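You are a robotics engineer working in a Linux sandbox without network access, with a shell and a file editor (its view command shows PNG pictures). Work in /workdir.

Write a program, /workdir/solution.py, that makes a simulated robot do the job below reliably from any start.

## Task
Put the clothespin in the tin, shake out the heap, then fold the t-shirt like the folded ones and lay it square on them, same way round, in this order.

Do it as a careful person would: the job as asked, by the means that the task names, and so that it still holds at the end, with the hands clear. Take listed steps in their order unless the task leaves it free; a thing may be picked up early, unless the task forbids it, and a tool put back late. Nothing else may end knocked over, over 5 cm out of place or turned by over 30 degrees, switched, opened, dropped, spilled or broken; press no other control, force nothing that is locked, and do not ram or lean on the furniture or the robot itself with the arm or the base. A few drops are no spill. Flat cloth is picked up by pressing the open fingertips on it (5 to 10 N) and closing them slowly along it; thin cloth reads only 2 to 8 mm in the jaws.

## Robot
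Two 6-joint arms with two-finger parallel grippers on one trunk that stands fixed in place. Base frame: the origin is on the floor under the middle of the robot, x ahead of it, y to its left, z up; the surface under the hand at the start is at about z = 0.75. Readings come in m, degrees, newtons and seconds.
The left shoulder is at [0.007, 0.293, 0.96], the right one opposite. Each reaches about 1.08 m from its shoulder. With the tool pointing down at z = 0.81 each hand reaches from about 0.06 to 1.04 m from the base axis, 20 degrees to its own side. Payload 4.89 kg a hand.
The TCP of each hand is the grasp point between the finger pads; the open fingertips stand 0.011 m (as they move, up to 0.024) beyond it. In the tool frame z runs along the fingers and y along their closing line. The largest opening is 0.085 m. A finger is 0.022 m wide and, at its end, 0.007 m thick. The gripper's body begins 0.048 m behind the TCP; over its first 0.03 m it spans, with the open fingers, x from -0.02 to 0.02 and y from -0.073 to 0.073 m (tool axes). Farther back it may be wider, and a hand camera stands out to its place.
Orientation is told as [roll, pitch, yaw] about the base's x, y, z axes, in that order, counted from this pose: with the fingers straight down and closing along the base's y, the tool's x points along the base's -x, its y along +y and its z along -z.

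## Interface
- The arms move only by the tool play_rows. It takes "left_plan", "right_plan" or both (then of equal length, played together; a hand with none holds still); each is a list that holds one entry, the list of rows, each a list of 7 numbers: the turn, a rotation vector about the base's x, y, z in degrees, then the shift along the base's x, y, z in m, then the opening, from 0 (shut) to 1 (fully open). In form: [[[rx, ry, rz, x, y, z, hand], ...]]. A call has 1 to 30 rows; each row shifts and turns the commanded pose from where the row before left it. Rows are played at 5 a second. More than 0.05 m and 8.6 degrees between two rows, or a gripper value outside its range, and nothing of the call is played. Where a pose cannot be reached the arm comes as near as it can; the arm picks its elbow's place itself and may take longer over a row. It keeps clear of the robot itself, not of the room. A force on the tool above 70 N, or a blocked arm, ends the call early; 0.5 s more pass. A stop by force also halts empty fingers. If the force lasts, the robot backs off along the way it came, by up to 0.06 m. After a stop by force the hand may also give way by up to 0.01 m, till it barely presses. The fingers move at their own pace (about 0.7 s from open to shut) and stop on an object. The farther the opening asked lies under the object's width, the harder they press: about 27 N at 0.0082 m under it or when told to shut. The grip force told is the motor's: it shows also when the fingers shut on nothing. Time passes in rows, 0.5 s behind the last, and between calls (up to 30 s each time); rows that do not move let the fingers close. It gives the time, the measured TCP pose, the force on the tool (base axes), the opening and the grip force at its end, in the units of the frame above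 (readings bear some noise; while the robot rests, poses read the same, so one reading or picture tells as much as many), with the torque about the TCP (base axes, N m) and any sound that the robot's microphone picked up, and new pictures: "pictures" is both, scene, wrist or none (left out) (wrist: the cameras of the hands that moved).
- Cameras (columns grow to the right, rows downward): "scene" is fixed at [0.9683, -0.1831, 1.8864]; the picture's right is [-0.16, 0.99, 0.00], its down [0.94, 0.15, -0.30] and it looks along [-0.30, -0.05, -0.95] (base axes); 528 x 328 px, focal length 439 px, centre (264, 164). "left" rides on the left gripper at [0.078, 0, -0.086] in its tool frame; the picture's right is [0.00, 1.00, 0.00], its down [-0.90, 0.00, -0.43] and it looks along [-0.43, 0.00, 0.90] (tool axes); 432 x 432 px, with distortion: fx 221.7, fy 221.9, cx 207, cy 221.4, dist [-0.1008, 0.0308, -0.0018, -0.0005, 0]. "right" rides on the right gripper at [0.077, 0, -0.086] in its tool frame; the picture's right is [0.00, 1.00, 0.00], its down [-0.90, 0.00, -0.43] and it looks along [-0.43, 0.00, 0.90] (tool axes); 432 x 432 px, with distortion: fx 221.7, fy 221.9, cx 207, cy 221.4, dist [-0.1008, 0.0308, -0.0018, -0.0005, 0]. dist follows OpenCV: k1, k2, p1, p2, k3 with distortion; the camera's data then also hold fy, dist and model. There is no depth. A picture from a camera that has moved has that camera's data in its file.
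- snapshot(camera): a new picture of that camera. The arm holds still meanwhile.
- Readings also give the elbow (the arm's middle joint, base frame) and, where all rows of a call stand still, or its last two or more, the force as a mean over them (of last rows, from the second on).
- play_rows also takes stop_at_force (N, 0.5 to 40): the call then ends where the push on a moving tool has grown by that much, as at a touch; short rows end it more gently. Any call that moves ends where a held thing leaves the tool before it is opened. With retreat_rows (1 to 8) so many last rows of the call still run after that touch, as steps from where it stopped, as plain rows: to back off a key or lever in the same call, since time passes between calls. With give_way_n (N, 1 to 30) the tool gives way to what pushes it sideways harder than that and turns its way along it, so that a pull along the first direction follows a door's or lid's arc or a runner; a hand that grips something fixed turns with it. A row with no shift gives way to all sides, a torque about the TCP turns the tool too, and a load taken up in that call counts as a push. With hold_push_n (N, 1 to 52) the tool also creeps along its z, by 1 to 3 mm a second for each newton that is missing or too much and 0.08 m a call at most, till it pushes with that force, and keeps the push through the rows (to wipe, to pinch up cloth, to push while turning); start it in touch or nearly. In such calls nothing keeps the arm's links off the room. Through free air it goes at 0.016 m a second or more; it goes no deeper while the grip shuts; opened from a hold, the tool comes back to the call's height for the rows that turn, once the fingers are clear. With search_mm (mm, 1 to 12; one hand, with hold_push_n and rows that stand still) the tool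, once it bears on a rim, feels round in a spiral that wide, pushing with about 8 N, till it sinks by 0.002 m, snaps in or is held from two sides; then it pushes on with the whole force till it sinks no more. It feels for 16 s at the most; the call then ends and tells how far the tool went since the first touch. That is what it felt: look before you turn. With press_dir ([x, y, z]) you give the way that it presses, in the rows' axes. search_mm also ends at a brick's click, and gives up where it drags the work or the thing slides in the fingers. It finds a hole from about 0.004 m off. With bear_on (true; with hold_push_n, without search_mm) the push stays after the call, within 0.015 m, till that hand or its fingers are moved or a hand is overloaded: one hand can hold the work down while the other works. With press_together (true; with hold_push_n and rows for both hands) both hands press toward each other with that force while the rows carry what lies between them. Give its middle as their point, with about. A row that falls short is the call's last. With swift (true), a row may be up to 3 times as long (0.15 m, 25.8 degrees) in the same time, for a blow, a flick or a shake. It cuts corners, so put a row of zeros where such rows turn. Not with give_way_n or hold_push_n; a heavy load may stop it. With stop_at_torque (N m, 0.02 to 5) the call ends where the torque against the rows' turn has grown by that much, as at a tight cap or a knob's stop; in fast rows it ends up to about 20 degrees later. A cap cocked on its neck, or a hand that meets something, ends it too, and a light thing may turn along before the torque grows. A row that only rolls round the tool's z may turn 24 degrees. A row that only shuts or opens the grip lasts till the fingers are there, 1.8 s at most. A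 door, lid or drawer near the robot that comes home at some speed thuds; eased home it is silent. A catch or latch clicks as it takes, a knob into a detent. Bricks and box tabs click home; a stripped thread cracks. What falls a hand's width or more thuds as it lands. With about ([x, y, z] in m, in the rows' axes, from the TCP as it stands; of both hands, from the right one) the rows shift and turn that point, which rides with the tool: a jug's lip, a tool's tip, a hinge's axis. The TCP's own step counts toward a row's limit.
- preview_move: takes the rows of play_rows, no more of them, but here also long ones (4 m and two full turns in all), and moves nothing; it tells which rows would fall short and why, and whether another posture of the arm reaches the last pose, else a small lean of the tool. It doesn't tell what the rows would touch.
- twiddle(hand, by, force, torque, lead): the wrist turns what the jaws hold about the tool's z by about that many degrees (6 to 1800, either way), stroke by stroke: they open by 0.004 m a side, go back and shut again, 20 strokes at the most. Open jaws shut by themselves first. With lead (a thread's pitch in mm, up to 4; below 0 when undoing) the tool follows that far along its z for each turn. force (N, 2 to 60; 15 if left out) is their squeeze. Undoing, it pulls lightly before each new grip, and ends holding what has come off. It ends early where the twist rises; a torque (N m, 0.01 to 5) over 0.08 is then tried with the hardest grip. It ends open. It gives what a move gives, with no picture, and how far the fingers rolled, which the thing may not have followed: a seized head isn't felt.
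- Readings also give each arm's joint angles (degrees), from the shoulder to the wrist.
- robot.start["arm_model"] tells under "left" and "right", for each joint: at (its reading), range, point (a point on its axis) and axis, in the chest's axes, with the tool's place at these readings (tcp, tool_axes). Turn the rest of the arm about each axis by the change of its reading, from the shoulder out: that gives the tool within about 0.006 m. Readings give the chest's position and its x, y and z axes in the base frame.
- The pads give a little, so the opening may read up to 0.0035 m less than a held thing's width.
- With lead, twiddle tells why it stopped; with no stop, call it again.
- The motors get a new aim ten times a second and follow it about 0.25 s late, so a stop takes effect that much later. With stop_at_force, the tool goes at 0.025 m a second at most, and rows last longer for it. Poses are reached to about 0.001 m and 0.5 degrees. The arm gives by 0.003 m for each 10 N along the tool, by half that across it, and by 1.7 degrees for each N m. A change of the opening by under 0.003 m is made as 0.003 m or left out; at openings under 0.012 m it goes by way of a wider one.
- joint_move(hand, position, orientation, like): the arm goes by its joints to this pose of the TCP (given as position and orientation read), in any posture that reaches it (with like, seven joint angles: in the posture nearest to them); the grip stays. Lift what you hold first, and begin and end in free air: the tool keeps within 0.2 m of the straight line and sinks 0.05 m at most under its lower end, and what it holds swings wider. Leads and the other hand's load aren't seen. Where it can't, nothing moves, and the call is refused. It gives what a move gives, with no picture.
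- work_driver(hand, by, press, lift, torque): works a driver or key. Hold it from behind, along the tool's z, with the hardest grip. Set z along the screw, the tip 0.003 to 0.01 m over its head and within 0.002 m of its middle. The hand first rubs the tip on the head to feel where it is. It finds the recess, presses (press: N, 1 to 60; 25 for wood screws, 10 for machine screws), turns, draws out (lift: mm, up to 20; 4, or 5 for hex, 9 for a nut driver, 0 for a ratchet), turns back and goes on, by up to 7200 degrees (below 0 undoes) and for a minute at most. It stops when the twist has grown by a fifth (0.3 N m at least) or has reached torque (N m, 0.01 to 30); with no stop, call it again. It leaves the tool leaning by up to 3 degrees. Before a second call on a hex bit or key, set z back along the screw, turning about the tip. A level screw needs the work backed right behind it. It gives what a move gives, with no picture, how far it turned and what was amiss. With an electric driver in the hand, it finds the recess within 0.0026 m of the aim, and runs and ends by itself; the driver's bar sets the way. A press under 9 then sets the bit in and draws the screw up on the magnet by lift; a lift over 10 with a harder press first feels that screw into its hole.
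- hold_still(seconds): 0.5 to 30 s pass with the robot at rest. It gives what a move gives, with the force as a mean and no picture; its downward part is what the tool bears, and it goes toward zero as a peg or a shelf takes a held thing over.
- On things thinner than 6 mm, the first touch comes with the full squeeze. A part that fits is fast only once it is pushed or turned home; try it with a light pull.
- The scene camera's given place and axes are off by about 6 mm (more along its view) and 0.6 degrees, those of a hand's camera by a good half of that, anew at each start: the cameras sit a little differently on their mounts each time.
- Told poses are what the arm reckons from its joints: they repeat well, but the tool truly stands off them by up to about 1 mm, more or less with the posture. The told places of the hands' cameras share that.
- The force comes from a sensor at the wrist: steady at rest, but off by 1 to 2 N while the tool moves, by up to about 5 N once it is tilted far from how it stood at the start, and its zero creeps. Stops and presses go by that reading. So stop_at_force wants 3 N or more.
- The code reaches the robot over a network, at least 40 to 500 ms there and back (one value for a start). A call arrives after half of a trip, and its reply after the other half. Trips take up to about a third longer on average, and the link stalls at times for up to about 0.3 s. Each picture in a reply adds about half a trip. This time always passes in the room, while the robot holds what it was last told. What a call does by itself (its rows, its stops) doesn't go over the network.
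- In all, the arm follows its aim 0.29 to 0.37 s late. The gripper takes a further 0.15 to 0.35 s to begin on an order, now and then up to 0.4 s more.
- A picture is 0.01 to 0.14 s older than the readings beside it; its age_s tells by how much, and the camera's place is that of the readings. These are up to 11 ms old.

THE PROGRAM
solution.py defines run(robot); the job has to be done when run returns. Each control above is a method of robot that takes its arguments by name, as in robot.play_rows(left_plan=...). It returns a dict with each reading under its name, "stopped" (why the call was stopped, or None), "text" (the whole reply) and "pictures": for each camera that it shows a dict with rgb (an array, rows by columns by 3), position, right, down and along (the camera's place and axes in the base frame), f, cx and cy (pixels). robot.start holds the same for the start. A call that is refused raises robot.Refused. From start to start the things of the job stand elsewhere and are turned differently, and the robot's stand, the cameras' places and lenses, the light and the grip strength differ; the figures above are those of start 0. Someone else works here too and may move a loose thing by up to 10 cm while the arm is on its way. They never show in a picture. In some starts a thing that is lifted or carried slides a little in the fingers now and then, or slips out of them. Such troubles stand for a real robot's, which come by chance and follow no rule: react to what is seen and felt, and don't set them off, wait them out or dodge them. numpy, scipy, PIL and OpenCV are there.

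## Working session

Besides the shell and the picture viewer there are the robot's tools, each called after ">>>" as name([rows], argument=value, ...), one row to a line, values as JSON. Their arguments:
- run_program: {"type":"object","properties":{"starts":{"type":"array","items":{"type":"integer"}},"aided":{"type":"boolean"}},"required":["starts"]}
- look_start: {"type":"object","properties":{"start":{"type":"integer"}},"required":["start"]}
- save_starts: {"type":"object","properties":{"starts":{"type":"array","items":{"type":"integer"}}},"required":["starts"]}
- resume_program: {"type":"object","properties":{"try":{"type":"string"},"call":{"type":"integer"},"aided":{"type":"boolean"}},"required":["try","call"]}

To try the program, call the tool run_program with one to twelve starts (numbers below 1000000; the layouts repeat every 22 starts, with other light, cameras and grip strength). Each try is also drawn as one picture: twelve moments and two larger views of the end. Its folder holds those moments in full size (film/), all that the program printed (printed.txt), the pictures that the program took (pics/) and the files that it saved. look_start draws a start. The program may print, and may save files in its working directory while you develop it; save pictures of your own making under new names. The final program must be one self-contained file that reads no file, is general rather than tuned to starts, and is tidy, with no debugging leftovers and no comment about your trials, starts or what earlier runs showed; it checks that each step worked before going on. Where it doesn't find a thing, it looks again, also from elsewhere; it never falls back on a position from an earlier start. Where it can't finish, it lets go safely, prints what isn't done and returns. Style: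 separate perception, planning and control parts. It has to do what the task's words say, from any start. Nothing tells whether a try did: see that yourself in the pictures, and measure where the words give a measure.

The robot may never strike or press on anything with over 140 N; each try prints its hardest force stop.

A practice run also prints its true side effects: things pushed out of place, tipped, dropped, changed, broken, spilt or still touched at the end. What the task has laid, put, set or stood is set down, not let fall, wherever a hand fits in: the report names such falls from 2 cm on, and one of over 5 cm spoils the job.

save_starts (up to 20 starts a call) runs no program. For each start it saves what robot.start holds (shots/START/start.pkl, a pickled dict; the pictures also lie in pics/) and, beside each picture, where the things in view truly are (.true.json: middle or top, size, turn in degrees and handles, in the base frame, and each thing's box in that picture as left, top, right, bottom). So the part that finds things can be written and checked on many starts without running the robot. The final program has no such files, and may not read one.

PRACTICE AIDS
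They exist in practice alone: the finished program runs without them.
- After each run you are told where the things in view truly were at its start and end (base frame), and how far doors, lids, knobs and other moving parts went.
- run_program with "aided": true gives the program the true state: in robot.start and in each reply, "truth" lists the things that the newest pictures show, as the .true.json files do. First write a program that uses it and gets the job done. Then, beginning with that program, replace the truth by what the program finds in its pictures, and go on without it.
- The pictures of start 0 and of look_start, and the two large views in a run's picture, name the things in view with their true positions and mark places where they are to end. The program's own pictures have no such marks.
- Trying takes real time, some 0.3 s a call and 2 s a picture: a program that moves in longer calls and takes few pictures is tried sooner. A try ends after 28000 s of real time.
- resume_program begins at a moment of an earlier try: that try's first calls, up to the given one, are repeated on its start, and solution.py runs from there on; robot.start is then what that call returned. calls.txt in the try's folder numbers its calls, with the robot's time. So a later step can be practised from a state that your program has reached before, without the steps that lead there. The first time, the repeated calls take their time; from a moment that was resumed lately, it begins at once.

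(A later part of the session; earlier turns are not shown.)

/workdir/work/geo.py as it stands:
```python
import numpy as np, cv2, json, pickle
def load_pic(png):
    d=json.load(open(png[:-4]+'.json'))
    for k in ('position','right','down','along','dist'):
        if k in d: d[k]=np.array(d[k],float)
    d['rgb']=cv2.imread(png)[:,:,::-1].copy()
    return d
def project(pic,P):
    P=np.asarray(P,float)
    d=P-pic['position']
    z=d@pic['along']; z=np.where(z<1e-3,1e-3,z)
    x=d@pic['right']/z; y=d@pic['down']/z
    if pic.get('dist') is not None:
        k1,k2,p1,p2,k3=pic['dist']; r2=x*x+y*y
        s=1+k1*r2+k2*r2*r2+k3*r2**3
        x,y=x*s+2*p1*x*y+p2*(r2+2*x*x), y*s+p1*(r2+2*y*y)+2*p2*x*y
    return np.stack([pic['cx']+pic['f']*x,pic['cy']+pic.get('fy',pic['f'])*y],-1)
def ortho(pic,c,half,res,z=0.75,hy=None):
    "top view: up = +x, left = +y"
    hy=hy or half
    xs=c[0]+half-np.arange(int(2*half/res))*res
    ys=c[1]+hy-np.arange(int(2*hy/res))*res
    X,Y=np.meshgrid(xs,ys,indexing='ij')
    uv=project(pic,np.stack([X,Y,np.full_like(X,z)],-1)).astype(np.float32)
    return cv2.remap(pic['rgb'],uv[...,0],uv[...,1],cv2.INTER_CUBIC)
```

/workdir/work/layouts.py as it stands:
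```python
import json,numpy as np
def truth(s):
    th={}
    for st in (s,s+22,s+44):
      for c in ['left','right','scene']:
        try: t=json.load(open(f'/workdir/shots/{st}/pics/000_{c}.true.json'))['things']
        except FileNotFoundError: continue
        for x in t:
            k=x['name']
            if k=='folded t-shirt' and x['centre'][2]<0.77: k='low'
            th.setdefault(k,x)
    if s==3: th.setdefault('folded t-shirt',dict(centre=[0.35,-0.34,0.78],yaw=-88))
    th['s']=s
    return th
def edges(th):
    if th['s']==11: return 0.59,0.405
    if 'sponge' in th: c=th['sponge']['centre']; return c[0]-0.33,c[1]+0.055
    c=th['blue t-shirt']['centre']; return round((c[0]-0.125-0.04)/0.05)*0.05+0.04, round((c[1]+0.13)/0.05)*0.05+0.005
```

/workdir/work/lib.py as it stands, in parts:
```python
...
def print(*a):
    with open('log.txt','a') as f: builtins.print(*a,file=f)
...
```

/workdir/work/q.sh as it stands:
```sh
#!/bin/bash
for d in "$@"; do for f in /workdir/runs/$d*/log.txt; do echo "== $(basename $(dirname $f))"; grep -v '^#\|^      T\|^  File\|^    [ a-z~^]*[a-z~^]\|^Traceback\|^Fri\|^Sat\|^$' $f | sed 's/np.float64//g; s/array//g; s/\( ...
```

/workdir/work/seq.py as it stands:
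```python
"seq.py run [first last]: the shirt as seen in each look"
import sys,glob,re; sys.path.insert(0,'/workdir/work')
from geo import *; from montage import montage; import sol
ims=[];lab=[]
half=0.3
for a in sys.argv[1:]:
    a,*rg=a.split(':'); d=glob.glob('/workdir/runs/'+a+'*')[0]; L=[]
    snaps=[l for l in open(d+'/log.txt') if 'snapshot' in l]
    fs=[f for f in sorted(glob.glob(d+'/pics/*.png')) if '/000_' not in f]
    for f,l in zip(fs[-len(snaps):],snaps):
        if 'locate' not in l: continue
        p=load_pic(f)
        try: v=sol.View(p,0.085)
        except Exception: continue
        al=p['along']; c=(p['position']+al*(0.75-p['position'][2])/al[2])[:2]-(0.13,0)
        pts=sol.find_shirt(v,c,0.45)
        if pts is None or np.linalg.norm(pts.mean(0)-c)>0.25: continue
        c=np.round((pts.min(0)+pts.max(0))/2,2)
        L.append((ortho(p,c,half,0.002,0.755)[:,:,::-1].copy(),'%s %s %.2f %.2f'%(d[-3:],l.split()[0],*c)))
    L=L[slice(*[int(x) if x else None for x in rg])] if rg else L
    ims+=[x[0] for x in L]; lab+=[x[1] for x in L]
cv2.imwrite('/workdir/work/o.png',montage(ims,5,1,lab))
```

View /workdir/work/o.png

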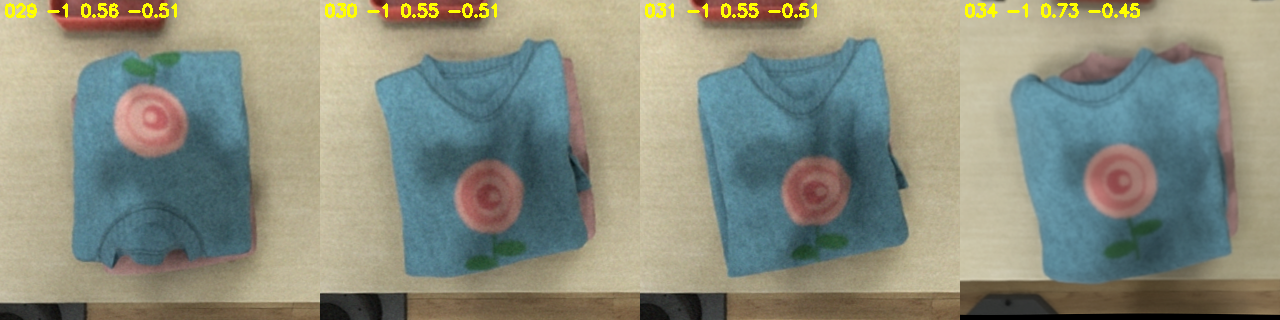

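```bash
cd /workdir && for r in 033_start143 033_start119 033_start130; do echo == $r; grep -n "T blue\|^  \*" runs/$r/log.txt | sed 's/.*neck/neck/; s/np.float64//g; s/\(\.[0-9][0-9][0-9]\)[0-9]*/\1/g' | cut -c1-190 | tail -22; done; python3 - <<'E'
import json
t=json.load(open('/workdir/shots/8/pics/000_scene.true.json'))
for x in t['things']:
    if 'shirt' in x['name']: print(x)
E
```

```text
== 033_start143
101:  * body Box(centre=array([ 0.825, -0.103]), angle=(4.333), length=(0.418), width=(0.319)) area 0.135 False
neck [1.04, -0.091, 0.752] open 0.91 top 0.79 box [[0.998, -0.261, 0.764], [0.974, 0.079, 0.756], [0.611, 0.031, 0.759], [0.638, -0.285, 0.757]]
neck [1.04, -0.089, 0.752] open 0.89 top 0.79 box [[0.998, -0.261, 0.764], [0.989, 0.059, 0.764], [0.613, 0.007, 0.766], [0.639, -0.283, 0.758]]
neck [1.04, -0.09, 0.752] open 0.73 top 0.79 box [[0.998, -0.261, 0.764], [1.022, -0.005, 0.76], [0.611, -0.026, 0.759], [0.639, -0.283, 0.758]]
neck [1.041, -0.091, 0.752] open 0.73 top 0.79 box [[0.998, -0.261, 0.764], [1.024, -0.006, 0.759], [0.612, -0.026, 0.76], [0.639, -0.283, 0.758]]
neck [1.041, -0.091, 0.752] open 0.73 top 0.781 box [[0.997, -0.261, 0.763], [1.024, -0.006, 0.759], [0.612, -0.026, 0.76], [0.638, -0.284, 0.751]]
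neck [1.041, -0.09, 0.752] open 0.69 top 0.782 box [[1.004, -0.25, 0.756], [1.024, -0.006, 0.759], [0.612, -0.026, 0.76], [0.632, -0.248, 0.767]]
neck [1.041, -0.091, 0.752] open 0.52 top 0.791 box [[1.038, -0.177, 0.759], [1.024, -0.006, 0.759], [0.612, -0.026, 0.76], [0.626, -0.21, 0.761]]
neck [1.041, -0.091, 0.752] open 0.52 top 0.786 box [[1.038, -0.176, 0.759], [1.024, -0.006, 0.759], [0.612, -0.026, 0.76], [0.622, -0.205, 0.76]]
130:  * strip Box(centre=array([ 0.824, -0.097]), angle=(4.289), length=(0.422), width=(0.177))
neck [1.041, -0.091, 0.752] open 0.52 top 0.785 box [[1.038, -0.176, 0.76], [1.024, -0.005, 0.759], [0.612, -0.026, 0.76], [0.622, -0.205, 0.76]]
neck [1.038, -0.094, 0.752] open 0.51 top 0.785 box [[1.036, -0.149, 0.757], [1.045, -0.038, 0.76], [0.612, -0.026, 0.76], [0.623, -0.206, 0.76]]
neck [0.574, -0.124, 0.761] open 0.28 top 0.806 box [[0.785, -0.202, 0.759], [0.774, -0.018, 0.765], [0.582, -0.028, 0.772], [0.588, -0.203, 0.784]]
neck [0.577, -0.133, 0.721] open 0.29 top 0.792 box [[0.786, -0.202, 0.758], [0.774, -0.018, 0.764], [0.568, -0.041, 0.741], [0.566, -0.215, 0.753]]
145:  * packet Box(centre=array([ 0.674, -0.11 ]), angle=(184.365), length=(0.214), width=(0.188))
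148:  * pile Box(centre=array([ 0.74 , -0.475]), angle=(5.775), length=(0.212), width=(0.174))
neck [0.574, -0.129, 0.724] open 0.29 top 0.787 box [[0.785, -0.202, 0.76], [0.775, -0.018, 0.764], [0.569, -0.036, 0.747], [0.566, -0.213, 0.753]]
neck [0.576, -0.126, 0.721] open 0.26 top 0.794 box [[0.786, -0.196, 0.758], [0.765, -0.016, 0.771], [0.57, -0.036, 0.752], [0.566, -0.207, 0.753]]
neck [0.828, -0.314, 0.762] open 0.22 top 0.887 box [[0.81, -0.39, 0.83], [0.828, -0.223, 0.753], [0.609, -0.249, 0.755], [0.638, -0.383, 0.857]]
neck [0.844, -0.447, 0.796] open 0.27 top 0.842 box [[0.842, -0.524, 0.803], [0.831, -0.368, 0.755], [0.623, -0.393, 0.766], [0.649, -0.564, 0.814]]
neck [0.844, -0.446, 0.795] open 0.28 top 0.838 box [[0.843, -0.524, 0.802], [0.834, -0.369, 0.751], [0.62, -0.397, 0.756], [0.647, -0.567, 0.804]]
165:  * laid Box(centre=array([ 0.73 , -0.465]), angle=(7.803), length=(0.217), width=(0.170))
== 033_start119
neck [0.684, 0.369, 0.815] open 0.13 top 1.231 box [[0.687, 0.182, 0.896], [0.699, 0.542, 0.894], [0.626, 0.524, 0.882], [0.623, 0.204, 0.876]]
neck [0.791, 0.365, 0.753] open 0.78 top 0.784 box [[0.686, 0.178, 0.764], [0.759, 0.469, 0.762], [0.405, 0.52, 0.77], [0.4, 0.197, 0.778]]
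neck [0.791, 0.365, 0.753] open 0.82 top 0.782 box [[0.685, 0.178, 0.763], [0.759, 0.468, 0.762], [0.387, 0.514, 0.762], [0.387, 0.2, 0.76]]
173:  * body Box(centre=array([0.58 , 0.355]), angle=(6.528e-05), length=(0.412), width=(0.314)) area 0.125 False
neck [0.79, 0.366, 0.755] open 0.82 top 0.782 box [[0.685, 0.178, 0.763], [0.756, 0.47, 0.763], [0.386, 0.512, 0.763], [0.387, 0.2, 0.76]]
neck [0.79, 0.366, 0.753] open 0.8 top 0.782 box [[0.685, 0.178, 0.764], [0.757, 0.469, 0.764], [0.404, 0.499, 0.755], [0.385, 0.202, 0.757]]
neck [0.79, 0.365, 0.752] open 0.65 top 0.786 box [[0.685, 0.178, 0.764], [0.776, 0.439, 0.759], [0.379, 0.443, 0.757], [0.385, 0.202, 0.757]]
neck [0.79, 0.365, 0.752] open 0.65 top 0.787 box [[0.685, 0.178, 0.764], [0.77, 0.446, 0.764], [0.38, 0.443, 0.759], [0.385, 0.202, 0.757]]
neck [0.79, 0.364, 0.752] open 0.65 top 0.787 box [[0.688, 0.191, 0.755], [0.77, 0.446, 0.764], [0.38, 0.443, 0.759], [0.386, 0.202, 0.754]]
neck [0.789, 0.364, 0.752] open 0.64 top 0.787 box [[0.694, 0.203, 0.751], [0.77, 0.446, 0.764], [0.38, 0.443, 0.759], [0.379, 0.225, 0.752]]
neck [0.789, 0.364, 0.752] open 0.52 top 0.792 box [[0.794, 0.312, 0.752], [0.77, 0.446, 0.764], [0.38, 0.443, 0.759], [0.379, 0.274, 0.758]]
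neck [0.79, 0.364, 0.752] open 0.52 top 0.789 box [[0.794, 0.311, 0.752], [0.77, 0.446, 0.764], [0.38, 0.443, 0.759], [0.379, 0.27, 0.758]]
202:  * strip Box(centre=array([0.577, 0.351]), angle=(0.707), length=(0.417), width=(0.190))
neck [0.789, 0.364, 0.752] open 0.52 top 0.788 box [[0.794, 0.311, 0.752], [0.77, 0.448, 0.755], [0.38, 0.443, 0.759], [0.379, 0.27, 0.758]]
neck [0.772, 0.372, 0.763] open 0.49 top 0.788 box [[0.767, 0.292, 0.76], [0.757, 0.447, 0.759], [0.387, 0.445, 0.765], [0.385, 0.274, 0.758]]
neck [0.775, 0.376, 0.759] open 0.5 top 0.788 box [[0.773, 0.297, 0.758], [0.757, 0.447, 0.759], [0.387, 0.445, 0.765], [0.385, 0.273, 0.758]]
neck [0.775, 0.376, 0.76] open 0.5 top 0.788 box [[0.773, 0.296, 0.758], [0.757, 0.447, 0.759], [0.387, 0.445, 0.765], [0.385, 0.273, 0.758]]
neck [0.775, 0.375, 0.762] open 0.5 top 0.788 box [[0.774, 0.296, 0.76], [0.757, 0.447, 0.759], [0.387, 0.445, 0.765], [0.379, 0.28, 0.763]]
neck [0.776, 0.376, 0.76] open 0.5 top 0.788 box [[0.775, 0.297, 0.758], [0.757, 0.447, 0.759], [0.387, 0.445, 0.765], [0.379, 0.28, 0.763]]
neck [0.776, 0.376, 0.76] open 0.5 top 0.787 box [[0.775, 0.297, 0.759], [0.757, 0.447, 0.759], [0.387, 0.445, 0.765], [0.379, 0.28, 0.763]]
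neck [0.776, 0.376, 0.762] open 0.5 top 0.789 box [[0.775, 0.296, 0.759], [0.757, 0.447, 0.759], [0.388, 0.444, 0.765], [0.38, 0.279, 0.763]]
neck [0.776, 0.377, 0.76] open 0.5 top 0.788 box [[0.777, 0.298, 0.758], [0.757, 0.447, 0.759], [0.388, 0.444, 0.765], [0.38, 0.279, 0.763]]
== 033_start130
neck [0.6, 0.271, 0.752] open 0.75 top 0.787 box [[0.758, 0.296, 0.75], [0.594, 0.597, 0.757], [0.336, 0.566, 0.761], [0.353, 0.24, 0.756]]
neck [0.6, 0.27, 0.752] open 0.61 top 0.797 box [[0.644, 0.263, 0.776], [0.568, 0.601, 0.754], [0.336, 0.566, 0.76], [0.353, 0.24, 0.756]]
neck [0.6, 0.27, 0.752] open 0.61 top 0.795 box [[0.644, 0.259, 0.779], [0.564, 0.596, 0.752], [0.336, 0.566, 0.76], [0.353, 0.24, 0.756]]
neck [0.6, 0.27, 0.752] open 0.61 top 0.795 box [[0.644, 0.259, 0.779], [0.564, 0.596, 0.752], [0.334, 0.566, 0.758], [0.355, 0.242, 0.761]]
neck [0.6, 0.27, 0.752] open 0.57 top 0.796 box [[0.644, 0.259, 0.779], [0.564, 0.596, 0.752], [0.361, 0.569, 0.761], [0.387, 0.23, 0.751]]
neck [0.602, 0.27, 0.755] open 0.44 top 0.797 box [[0.648, 0.265, 0.774], [0.564, 0.596, 0.752], [0.379, 0.577, 0.755], [0.482, 0.244, 0.769]]
neck [0.612, 0.274, 0.752] open 0.46 top 0.793 box [[0.665, 0.269, 0.774], [0.564, 0.597, 0.752], [0.381, 0.577, 0.759], [0.487, 0.242, 0.764]]
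neck [0.612, 0.274, 0.752] open 0.46 top 0.793 box [[0.665, 0.269, 0.774], [0.564, 0.597, 0.752], [0.381, 0.577, 0.759], [0.487, 0.242, 0.764]]
205:  * strip Box(centre=array([0.527, 0.412]), angle=(288.271), length=(0.383), width=(0.190))
neck [0.612, 0.274, 0.752] open 0.45 top 0.795 box [[0.664, 0.268, 0.773], [0.564, 0.597, 0.752], [0.381, 0.577, 0.759], [0.487, 0.242, 0.764]]
neck [0.602, 0.273, 0.752] open 0.45 top 0.799 box [[0.66, 0.274, 0.77], [0.564, 0.596, 0.752], [0.381, 0.577, 0.759], [0.487, 0.243, 0.763]]
neck [0.542, 0.473, 0.778] open 0.32 top 0.821 box [[0.602, 0.519, 0.774], [0.56, 0.636, 0.752], [0.361, 0.585, 0.752], [0.474, 0.358, 0.769]]
neck [0.542, 0.473, 0.777] open 0.33 top 0.82 box [[0.565, 0.414, 0.796], [0.56, 0.636, 0.752], [0.361, 0.585, 0.752], [0.477, 0.355, 0.762]]
neck [0.542, 0.473, 0.777] open 0.33 top 0.82 box [[0.566, 0.414, 0.796], [0.56, 0.636, 0.752], [0.361, 0.585, 0.752], [0.477, 0.355, 0.762]]
220:  * packet Box(centre=array([0.491, 0.504]), angle=(456.725), length=(0.291), width=(0.195))
223:  * pile Box(centre=array([0.447, 0.004]), angle=(7.165), length=(0.212), width=(0.176))
neck [0.543, 0.476, 0.762] open 0.32 top 0.818 box [[0.569, 0.415, 0.789], [0.56, 0.636, 0.752], [0.361, 0.585, 0.752], [0.478, 0.355, 0.762]]
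neck [0.538, 0.476, 0.762] open 0.33 top 0.817 box [[0.565, 0.414, 0.784], [0.565, 0.632, 0.752], [0.349, 0.584, 0.752], [0.474, 0.353, 0.76]]
neck [0.412, 0.039, 0.841] open 0.24 top 0.889 box [[0.576, 0.099, 0.773], [0.522, 0.189, 0.759], [0.299, 0.111, 0.801], [0.36, 0.021, 0.839]]
neck [0.42, -0.03, 0.813] open 0.26 top 0.852 box [[0.58, 0.061, 0.779], [0.519, 0.137, 0.754], [0.309, 0.065, 0.786], [0.341, -0.031, 0.827]]
neck [0.418, -0.027, 0.814] open 0.27 top 0.847 box [[0.581, 0.086, 0.789], [0.488, 0.131, 0.761], [0.312, 0.005, 0.826], [0.48, -0.09, 0.799]]
241:  * laid Box(centre=array([0.433, 0.015]), angle=(-5.895), length=(0.257), width=(0.139))
{'name': 'blue t-shirt', 'centre': [0.508, 0.245, 0.782], 'corners': [[0.626, 0.291, 0.758], [0.554, 0.343, 0.752], [0.407, 0.176, 0.753], [0.455, 0.145, 0.754]], 'top_z': 0.861, 'own_corners': [[0.511, 0.166, 0.751], [0.504, 0.238, 0.751], [0.607, 0.293, 0.751], [0.43, 0.191, 0.751]], 'lies_open': 0.21, 'neck': [0.532, 0.328, 0.755], 'box': [331, 207, 387, 268]}
{'name': 'folded t-shirt', 'centre': [0.552, -0.513, 0.781], 'size': [0.189, 0.229, 0.021], 'yaw': -83.0, 'tilt': 0, 'foot_top_z': [0.771, 0.792], 'box': [115, 100, 185, 160]}
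{'name': 'folded t-shirt', 'centre': [0.554, -0.517, 0.76], 'size': [0.189, 0.229, 0.021], 'yaw': -85.0, 'tilt': 0, 'foot_top_z': [0.748, 0.772]}
```

```bash
cd /workdir && python3 work/seq.py 033_start143 033_start119:-5: 033_start130:-5:
```

```text
(no output)
```

View /workdir/work/o.png

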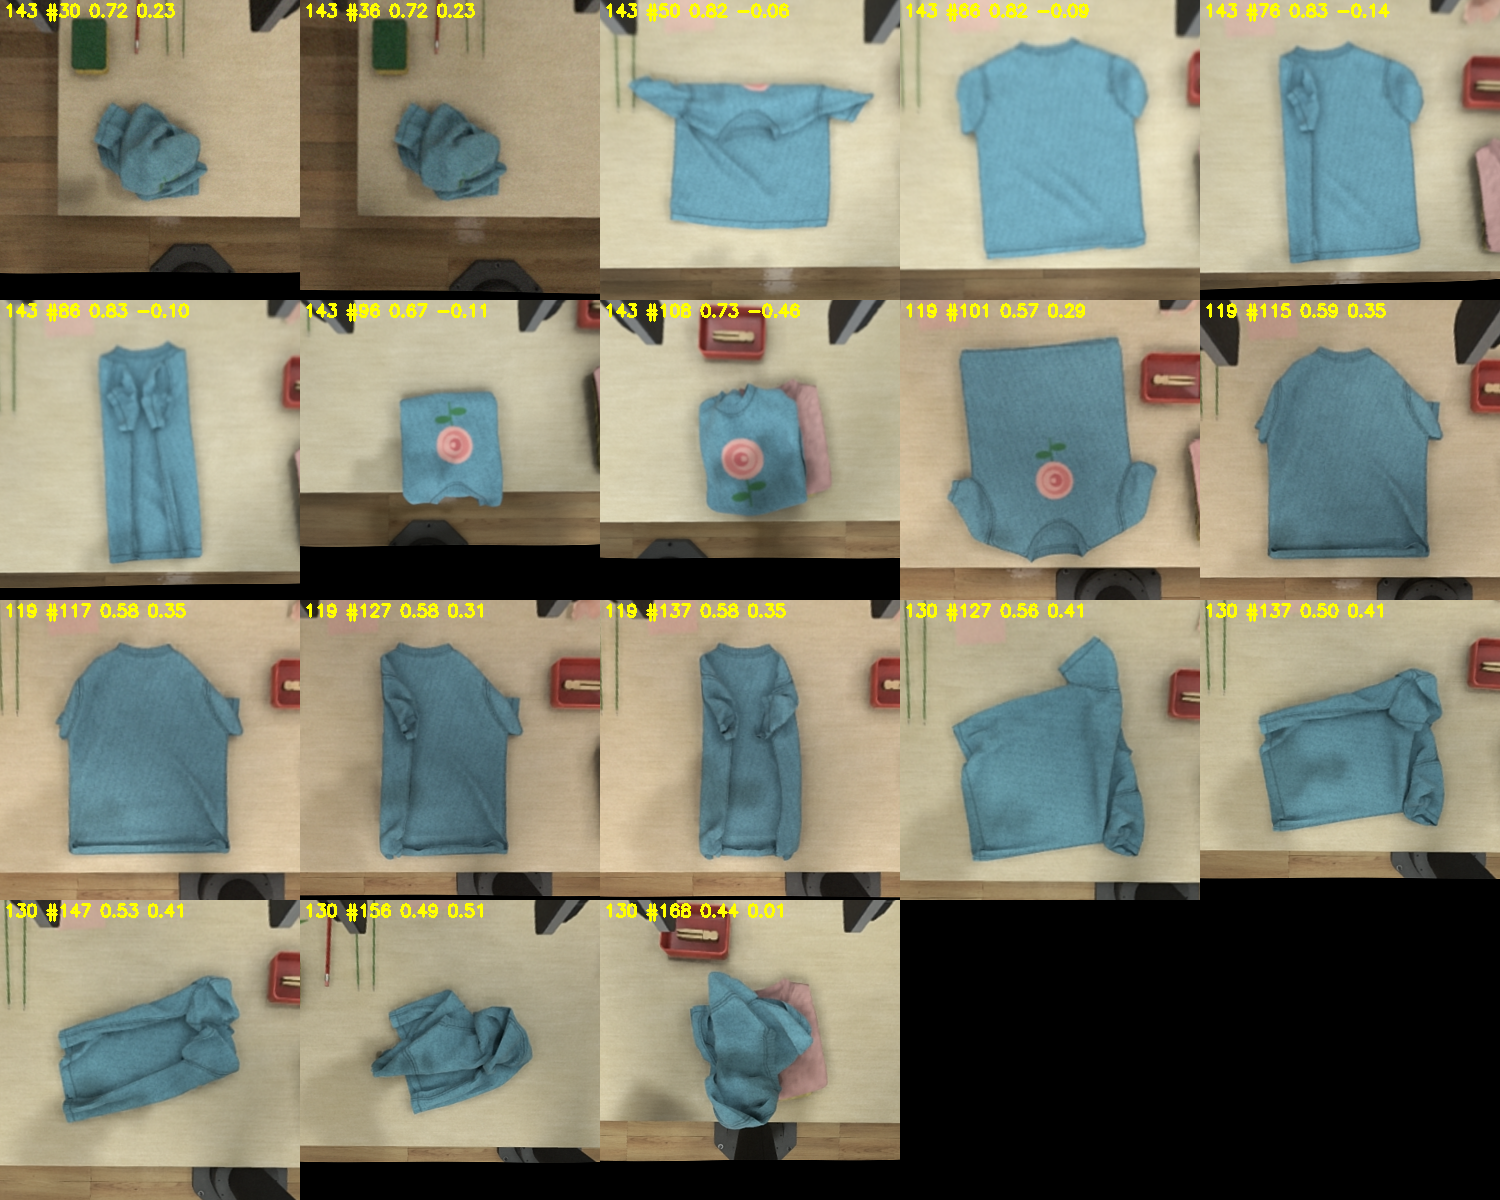

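```bash
cd /workdir && (python3 work/plantest.py 0 1 2 3 4 5 6 7 8 9 10 > /tmp/a.txt &  python3 work/plantest.py 11 12 13 14 15 16 17 18 19 20 21 > /tmp/b.txt; wait; cat /tmp/a.txt /tmp/b.txt | sed 's/\[ */[/g')
```

```text
0 L1:l+0,l0,e12/r-0,l0,e0 [0.12 -0.5 ]+0 L2:l+0,l0,e60/r+0,l0,e46 far0.47 [0.03 -0.52]+10 S1:l-0,l0,e23/r+0,l0,e30 S-1:l-30,l28,e30/r+0,l0,e30 X:l+30,l42,e38/r-30,l20,e30 T:r-0,l0,e10 peg:r,l0 3s
1 L1:l+0,l0,e22/r+0,l0,e0 [0.11 -0.49]+0 L2:l+0,l0,e62/r+0,l0,e26 far0.44 [0.03 -0.46]+5 S1:l+0,l0,e16/r+0,l0,e30 S-1:l-45,l35,e33/r+0,l0,e30 X:r-0,l0,e26 T:r+0,l0,e10 peg:r,l0 4s
2 L1:l+0,l0,e0/r+0,l10,e8 [0.13 -0.5 ]+0 L2:l+0,l0,e42/r+0,l0,e38 far0.47 [0.04 -0.52]+5 S1:l+0,l0,e30/r+0,l10,e30 S-1:l+0,l0,e30/r+0,l0,e30 X:l+15,l20,e30/r-15,l10,e30 T:r+0,l0,e10 peg:r,l0 3s
3 L1:l-0,l0,e6/r+0,l10,e8 [0.19 -0.51]+0 L2:l+0,l0,e25/r+0,l0,e15 far0.47 [0.07 -0.58]+10 S1:r-0,l0,e30/l+0,l0,e30 S-1:r-0,l0,e30/l+0,l0,e30 X:l+0,l0,e20/r+0,l0,e22 T:r+0,l0,e10 peg:r,l0 4s
4 L1:l+0,l0,e18/r+15,l42,e35 [0.24 -0.56]+10 L2:l+0,l0,e15/r+0,l0,e25 far0.47 [0.08 -0.62]+15 S1:r+0,l0,e30/l+0,l0,e30 S-1:r+0,l0,e30/l+0,l0,e30 X:l+0,l0,e21/r+0,l0,e30 T:l+0,l0,e10 peg:r,l0 4s
5 L1:l+0,l0,e0/r+0,l10,e8 [0.15 -0.51]+0 L2:l+0,l0,e25/r+0,l0,e25 far0.47 [0.04 -0.56]+5 S1:r+0,l0,e30/l+0,l0,e30 S-1:r-0,l0,e30/l+0,l0,e30 X:l+0,l0,e30/r+0,l0,e30 T:l+0,l0,e10 peg:r,l0 4s
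6 L1:l-0,l0,e0/r+0,l0,e0 [0.13 -0.52]+0 L2:l+0,l0,e32/r+0,l0,e23 far0.47 [0.04 -0.53]+5 S1:l+0,l0,e30/r+0,l0,e30 S-1:l-0,l0,e30/r+0,l0,e30 X:l+15,l10,e30/r-0,l0,e23 T:r+0,l0,e10 peg:r,l0 3s
7 L1:l+0,l0,e0/r-0,l0,e0 [0.11 -0.51]+0 L2:l+0,l0,e26/r+0,l0,e25 far0.47 [0.04 -0.56]+5 S1:l+0,l0,e30/r+0,l0,e30 S-1:l-0,l0,e30/r+0,l0,e30 X:l+0,l0,e30/r+0,l0,e25 T:r+0,l0,e10 peg:r,l0 3s
8 L1:l+0,l0,e0/r-0,l0,e0 [0.11 -0.52]+0 L2:l+0,l0,e26/r+0,l0,e25 far0.47 [0.04 -0.56]+5 S1:l+0,l0,e30/r+0,l0,e30 S-1:l-0,l0,e30/r+0,l0,e30 X:l+0,l0,e30/r+0,l0,e25 T:r+0,l0,e10 peg:r,l0 3s
9 tug:l-0,l0,e0 [0.11 -0.49]+0 L2:l+0,l0,e15/r+0,l0,e46 far0.47 [0.04 -0.5 ]+0 S1:r+30,l20,e30/l+15,l20,e30 S-1:r+0,l0,e27/l+0,l0,e30 X:l+0,l0,e20/r-15,l28,e23 T:l+0,l0,e10 peg:l,l0 4s
10 L1:l+0,l0,e0/r-0,l0,e0 [0.11 -0.52]+0 L2:l+0,l0,e56/r+0,l0,e46 far0.47 [0.03 -0.51]+5 S1:l+0,l0,e30/r+0,l10,e30 S-1:l+0,l0,e30/r+0,l0,e30 X:l+15,l42,e37/r-15,l28,e30 T:r+0,l0,e10 peg:r,l0 3s
11 L1:l-0,l0,e2/r-0,l0,e0 [0.11 -0.5 ]+0 L2:l+0,l0,e66/r+0,l0,e60 far0.47 [0.03 -0.52]+5 S1:r+0,l0,e30/l+0,l0,e24 S-1:l+0,l0,e30/r+0,l0,e25 X:l+30,l42,e38/r-30,l42,e38 T:r+0,l0,e10 peg:r,l0 3s
12 L1:l+0,l0,e0/r+0,l10,e8 [0.18 -0.52]+0 L2:l+0,l0,e25/r+0,l0,e15 far0.47 [0.04 -0.54]+5 S1:l+0,l0,e30/r+0,l0,e30 S-1:l-0,l0,e30/r+0,l0,e30 X:l-0,l0,e30/r+0,l0,e20 T:r+0,l0,e10 peg:r,l0 4s
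13 L1:l+0,l0,e0/r-0,l0,e0 [0.11 -0.5 ]+0 L2:l+0,l0,e36/r+0,l0,e26 far0.47 [0.04 -0.53]+5 S1:l+0,l0,e30/r+0,l0,e30 S-1:l+0,l0,e30/r+0,l0,e30 X:l-0,l20,e30/r+0,l0,e30 T:r+0,l0,e10 peg:r,l0 3s
14 L1:l+0,l0,e0/r+0,l10,e8 [0.2  -0.51]+0 L2:l+0,l0,e25/r+0,l0,e15 far0.47 [0.04 -0.54]+5 S1:r+0,l0,e30/l+0,l0,e30 S-1:l-0,l0,e30/r+0,l0,e30 X:l+0,l0,e30/r+0,l0,e20 T:r+0,l0,e10 peg:r,l0 4s
15 L1:l+0,l0,e0/r-0,l0,e0 [0.19 -0.49]-5 L2:l+0,l0,e28/r-0,l0,e32 far0.47 [0.04 -0.51]+5 S1:r+0,l0,e30/l+0,l0,e24 S-1:l+0,l0,e30/r+0,l0,e30 X:l+0,l0,e30/r-0,l0,e30 T:r+0,l0,e10 peg:r,l0 3s
16 L1:l+0,l0,e0/r+0,l10,e8 [0.15 -0.5 ]+0 L2:l+0,l0,e36/r+0,l0,e42 far0.47 [0.04 -0.54]+5 S1:r+0,l0,e30/l+0,l0,e22 S-1:l+0,l0,e30/r+0,l0,e27 X:l+15,l10,e30/r-15,l20,e30 T:r+0,l0,e10 peg:r,l0 3s
17 L1:l+0,l0,e0/r+0,l10,e8 [0.11 -0.49]+0 L2:l+0,l0,e28/r+0,l0,e30 far0.47 [0.04 -0.52]+5 S1:r+0,l0,e30/l+0,l0,e24 S-1:l+0,l0,e30/r+0,l0,e30 X:l+0,l0,e30/r-0,l0,e30 T:r+0,l0,e10 peg:r,l0 3s
18 L1:l-0,l0,e0/r+0,l0,e0 [0.19 -0.51]+0 L2:l+0,l0,e34/r+0,l0,e44 far0.47 [0.04 -0.52]+5 S1:r+0,l0,e30/l+0,l0,e23 S-1:l+0,l0,e30/r+0,l0,e24 X:l+0,l10,e30/r-15,l20,e30 T:r+0,l0,e10 peg:r,l0 3s
19 L1:l-0,l0,e0/r+0,l0,e0 [0.11 -0.51]+0 L2:l+0,l0,e25/r+0,l0,e25 far0.47 [0.04 -0.55]+5 S1:r+0,l0,e30/l+0,l0,e30 S-1:l-0,l0,e30/r+0,l0,e30 X:l+0,l0,e30/r-0,l0,e30 T:r+0,l0,e10 peg:r,l0 4s
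20 tug:l-0,l0,e0 [0.13 -0.46]-10 L2:l+0,l0,e15/r-0,l0,e42 far0.47 [0.04 -0.46]-5 S1:l+0,l0,e25 S-1:l-0,l10,e30/r-0,l0,e27 X:r-20,l48,e42 T:l+0,l0,e10 peg:l,l0 6s
21 L1:l-0,l0,e0/r+0,l0,e0 [0.2  -0.49]+0 L2:l+0,l0,e28/r+0,l0,e25 far0.47 [0.03 -0.48]+0 S1:l+0,l0,e30/r+0,l0,e30 S-1:l+0,l0,e30/r+0,l0,e30 X:l+0,l0,e30/r+0,l0,e28 T:r+0,l0,e10 peg:r,l0 3s
```

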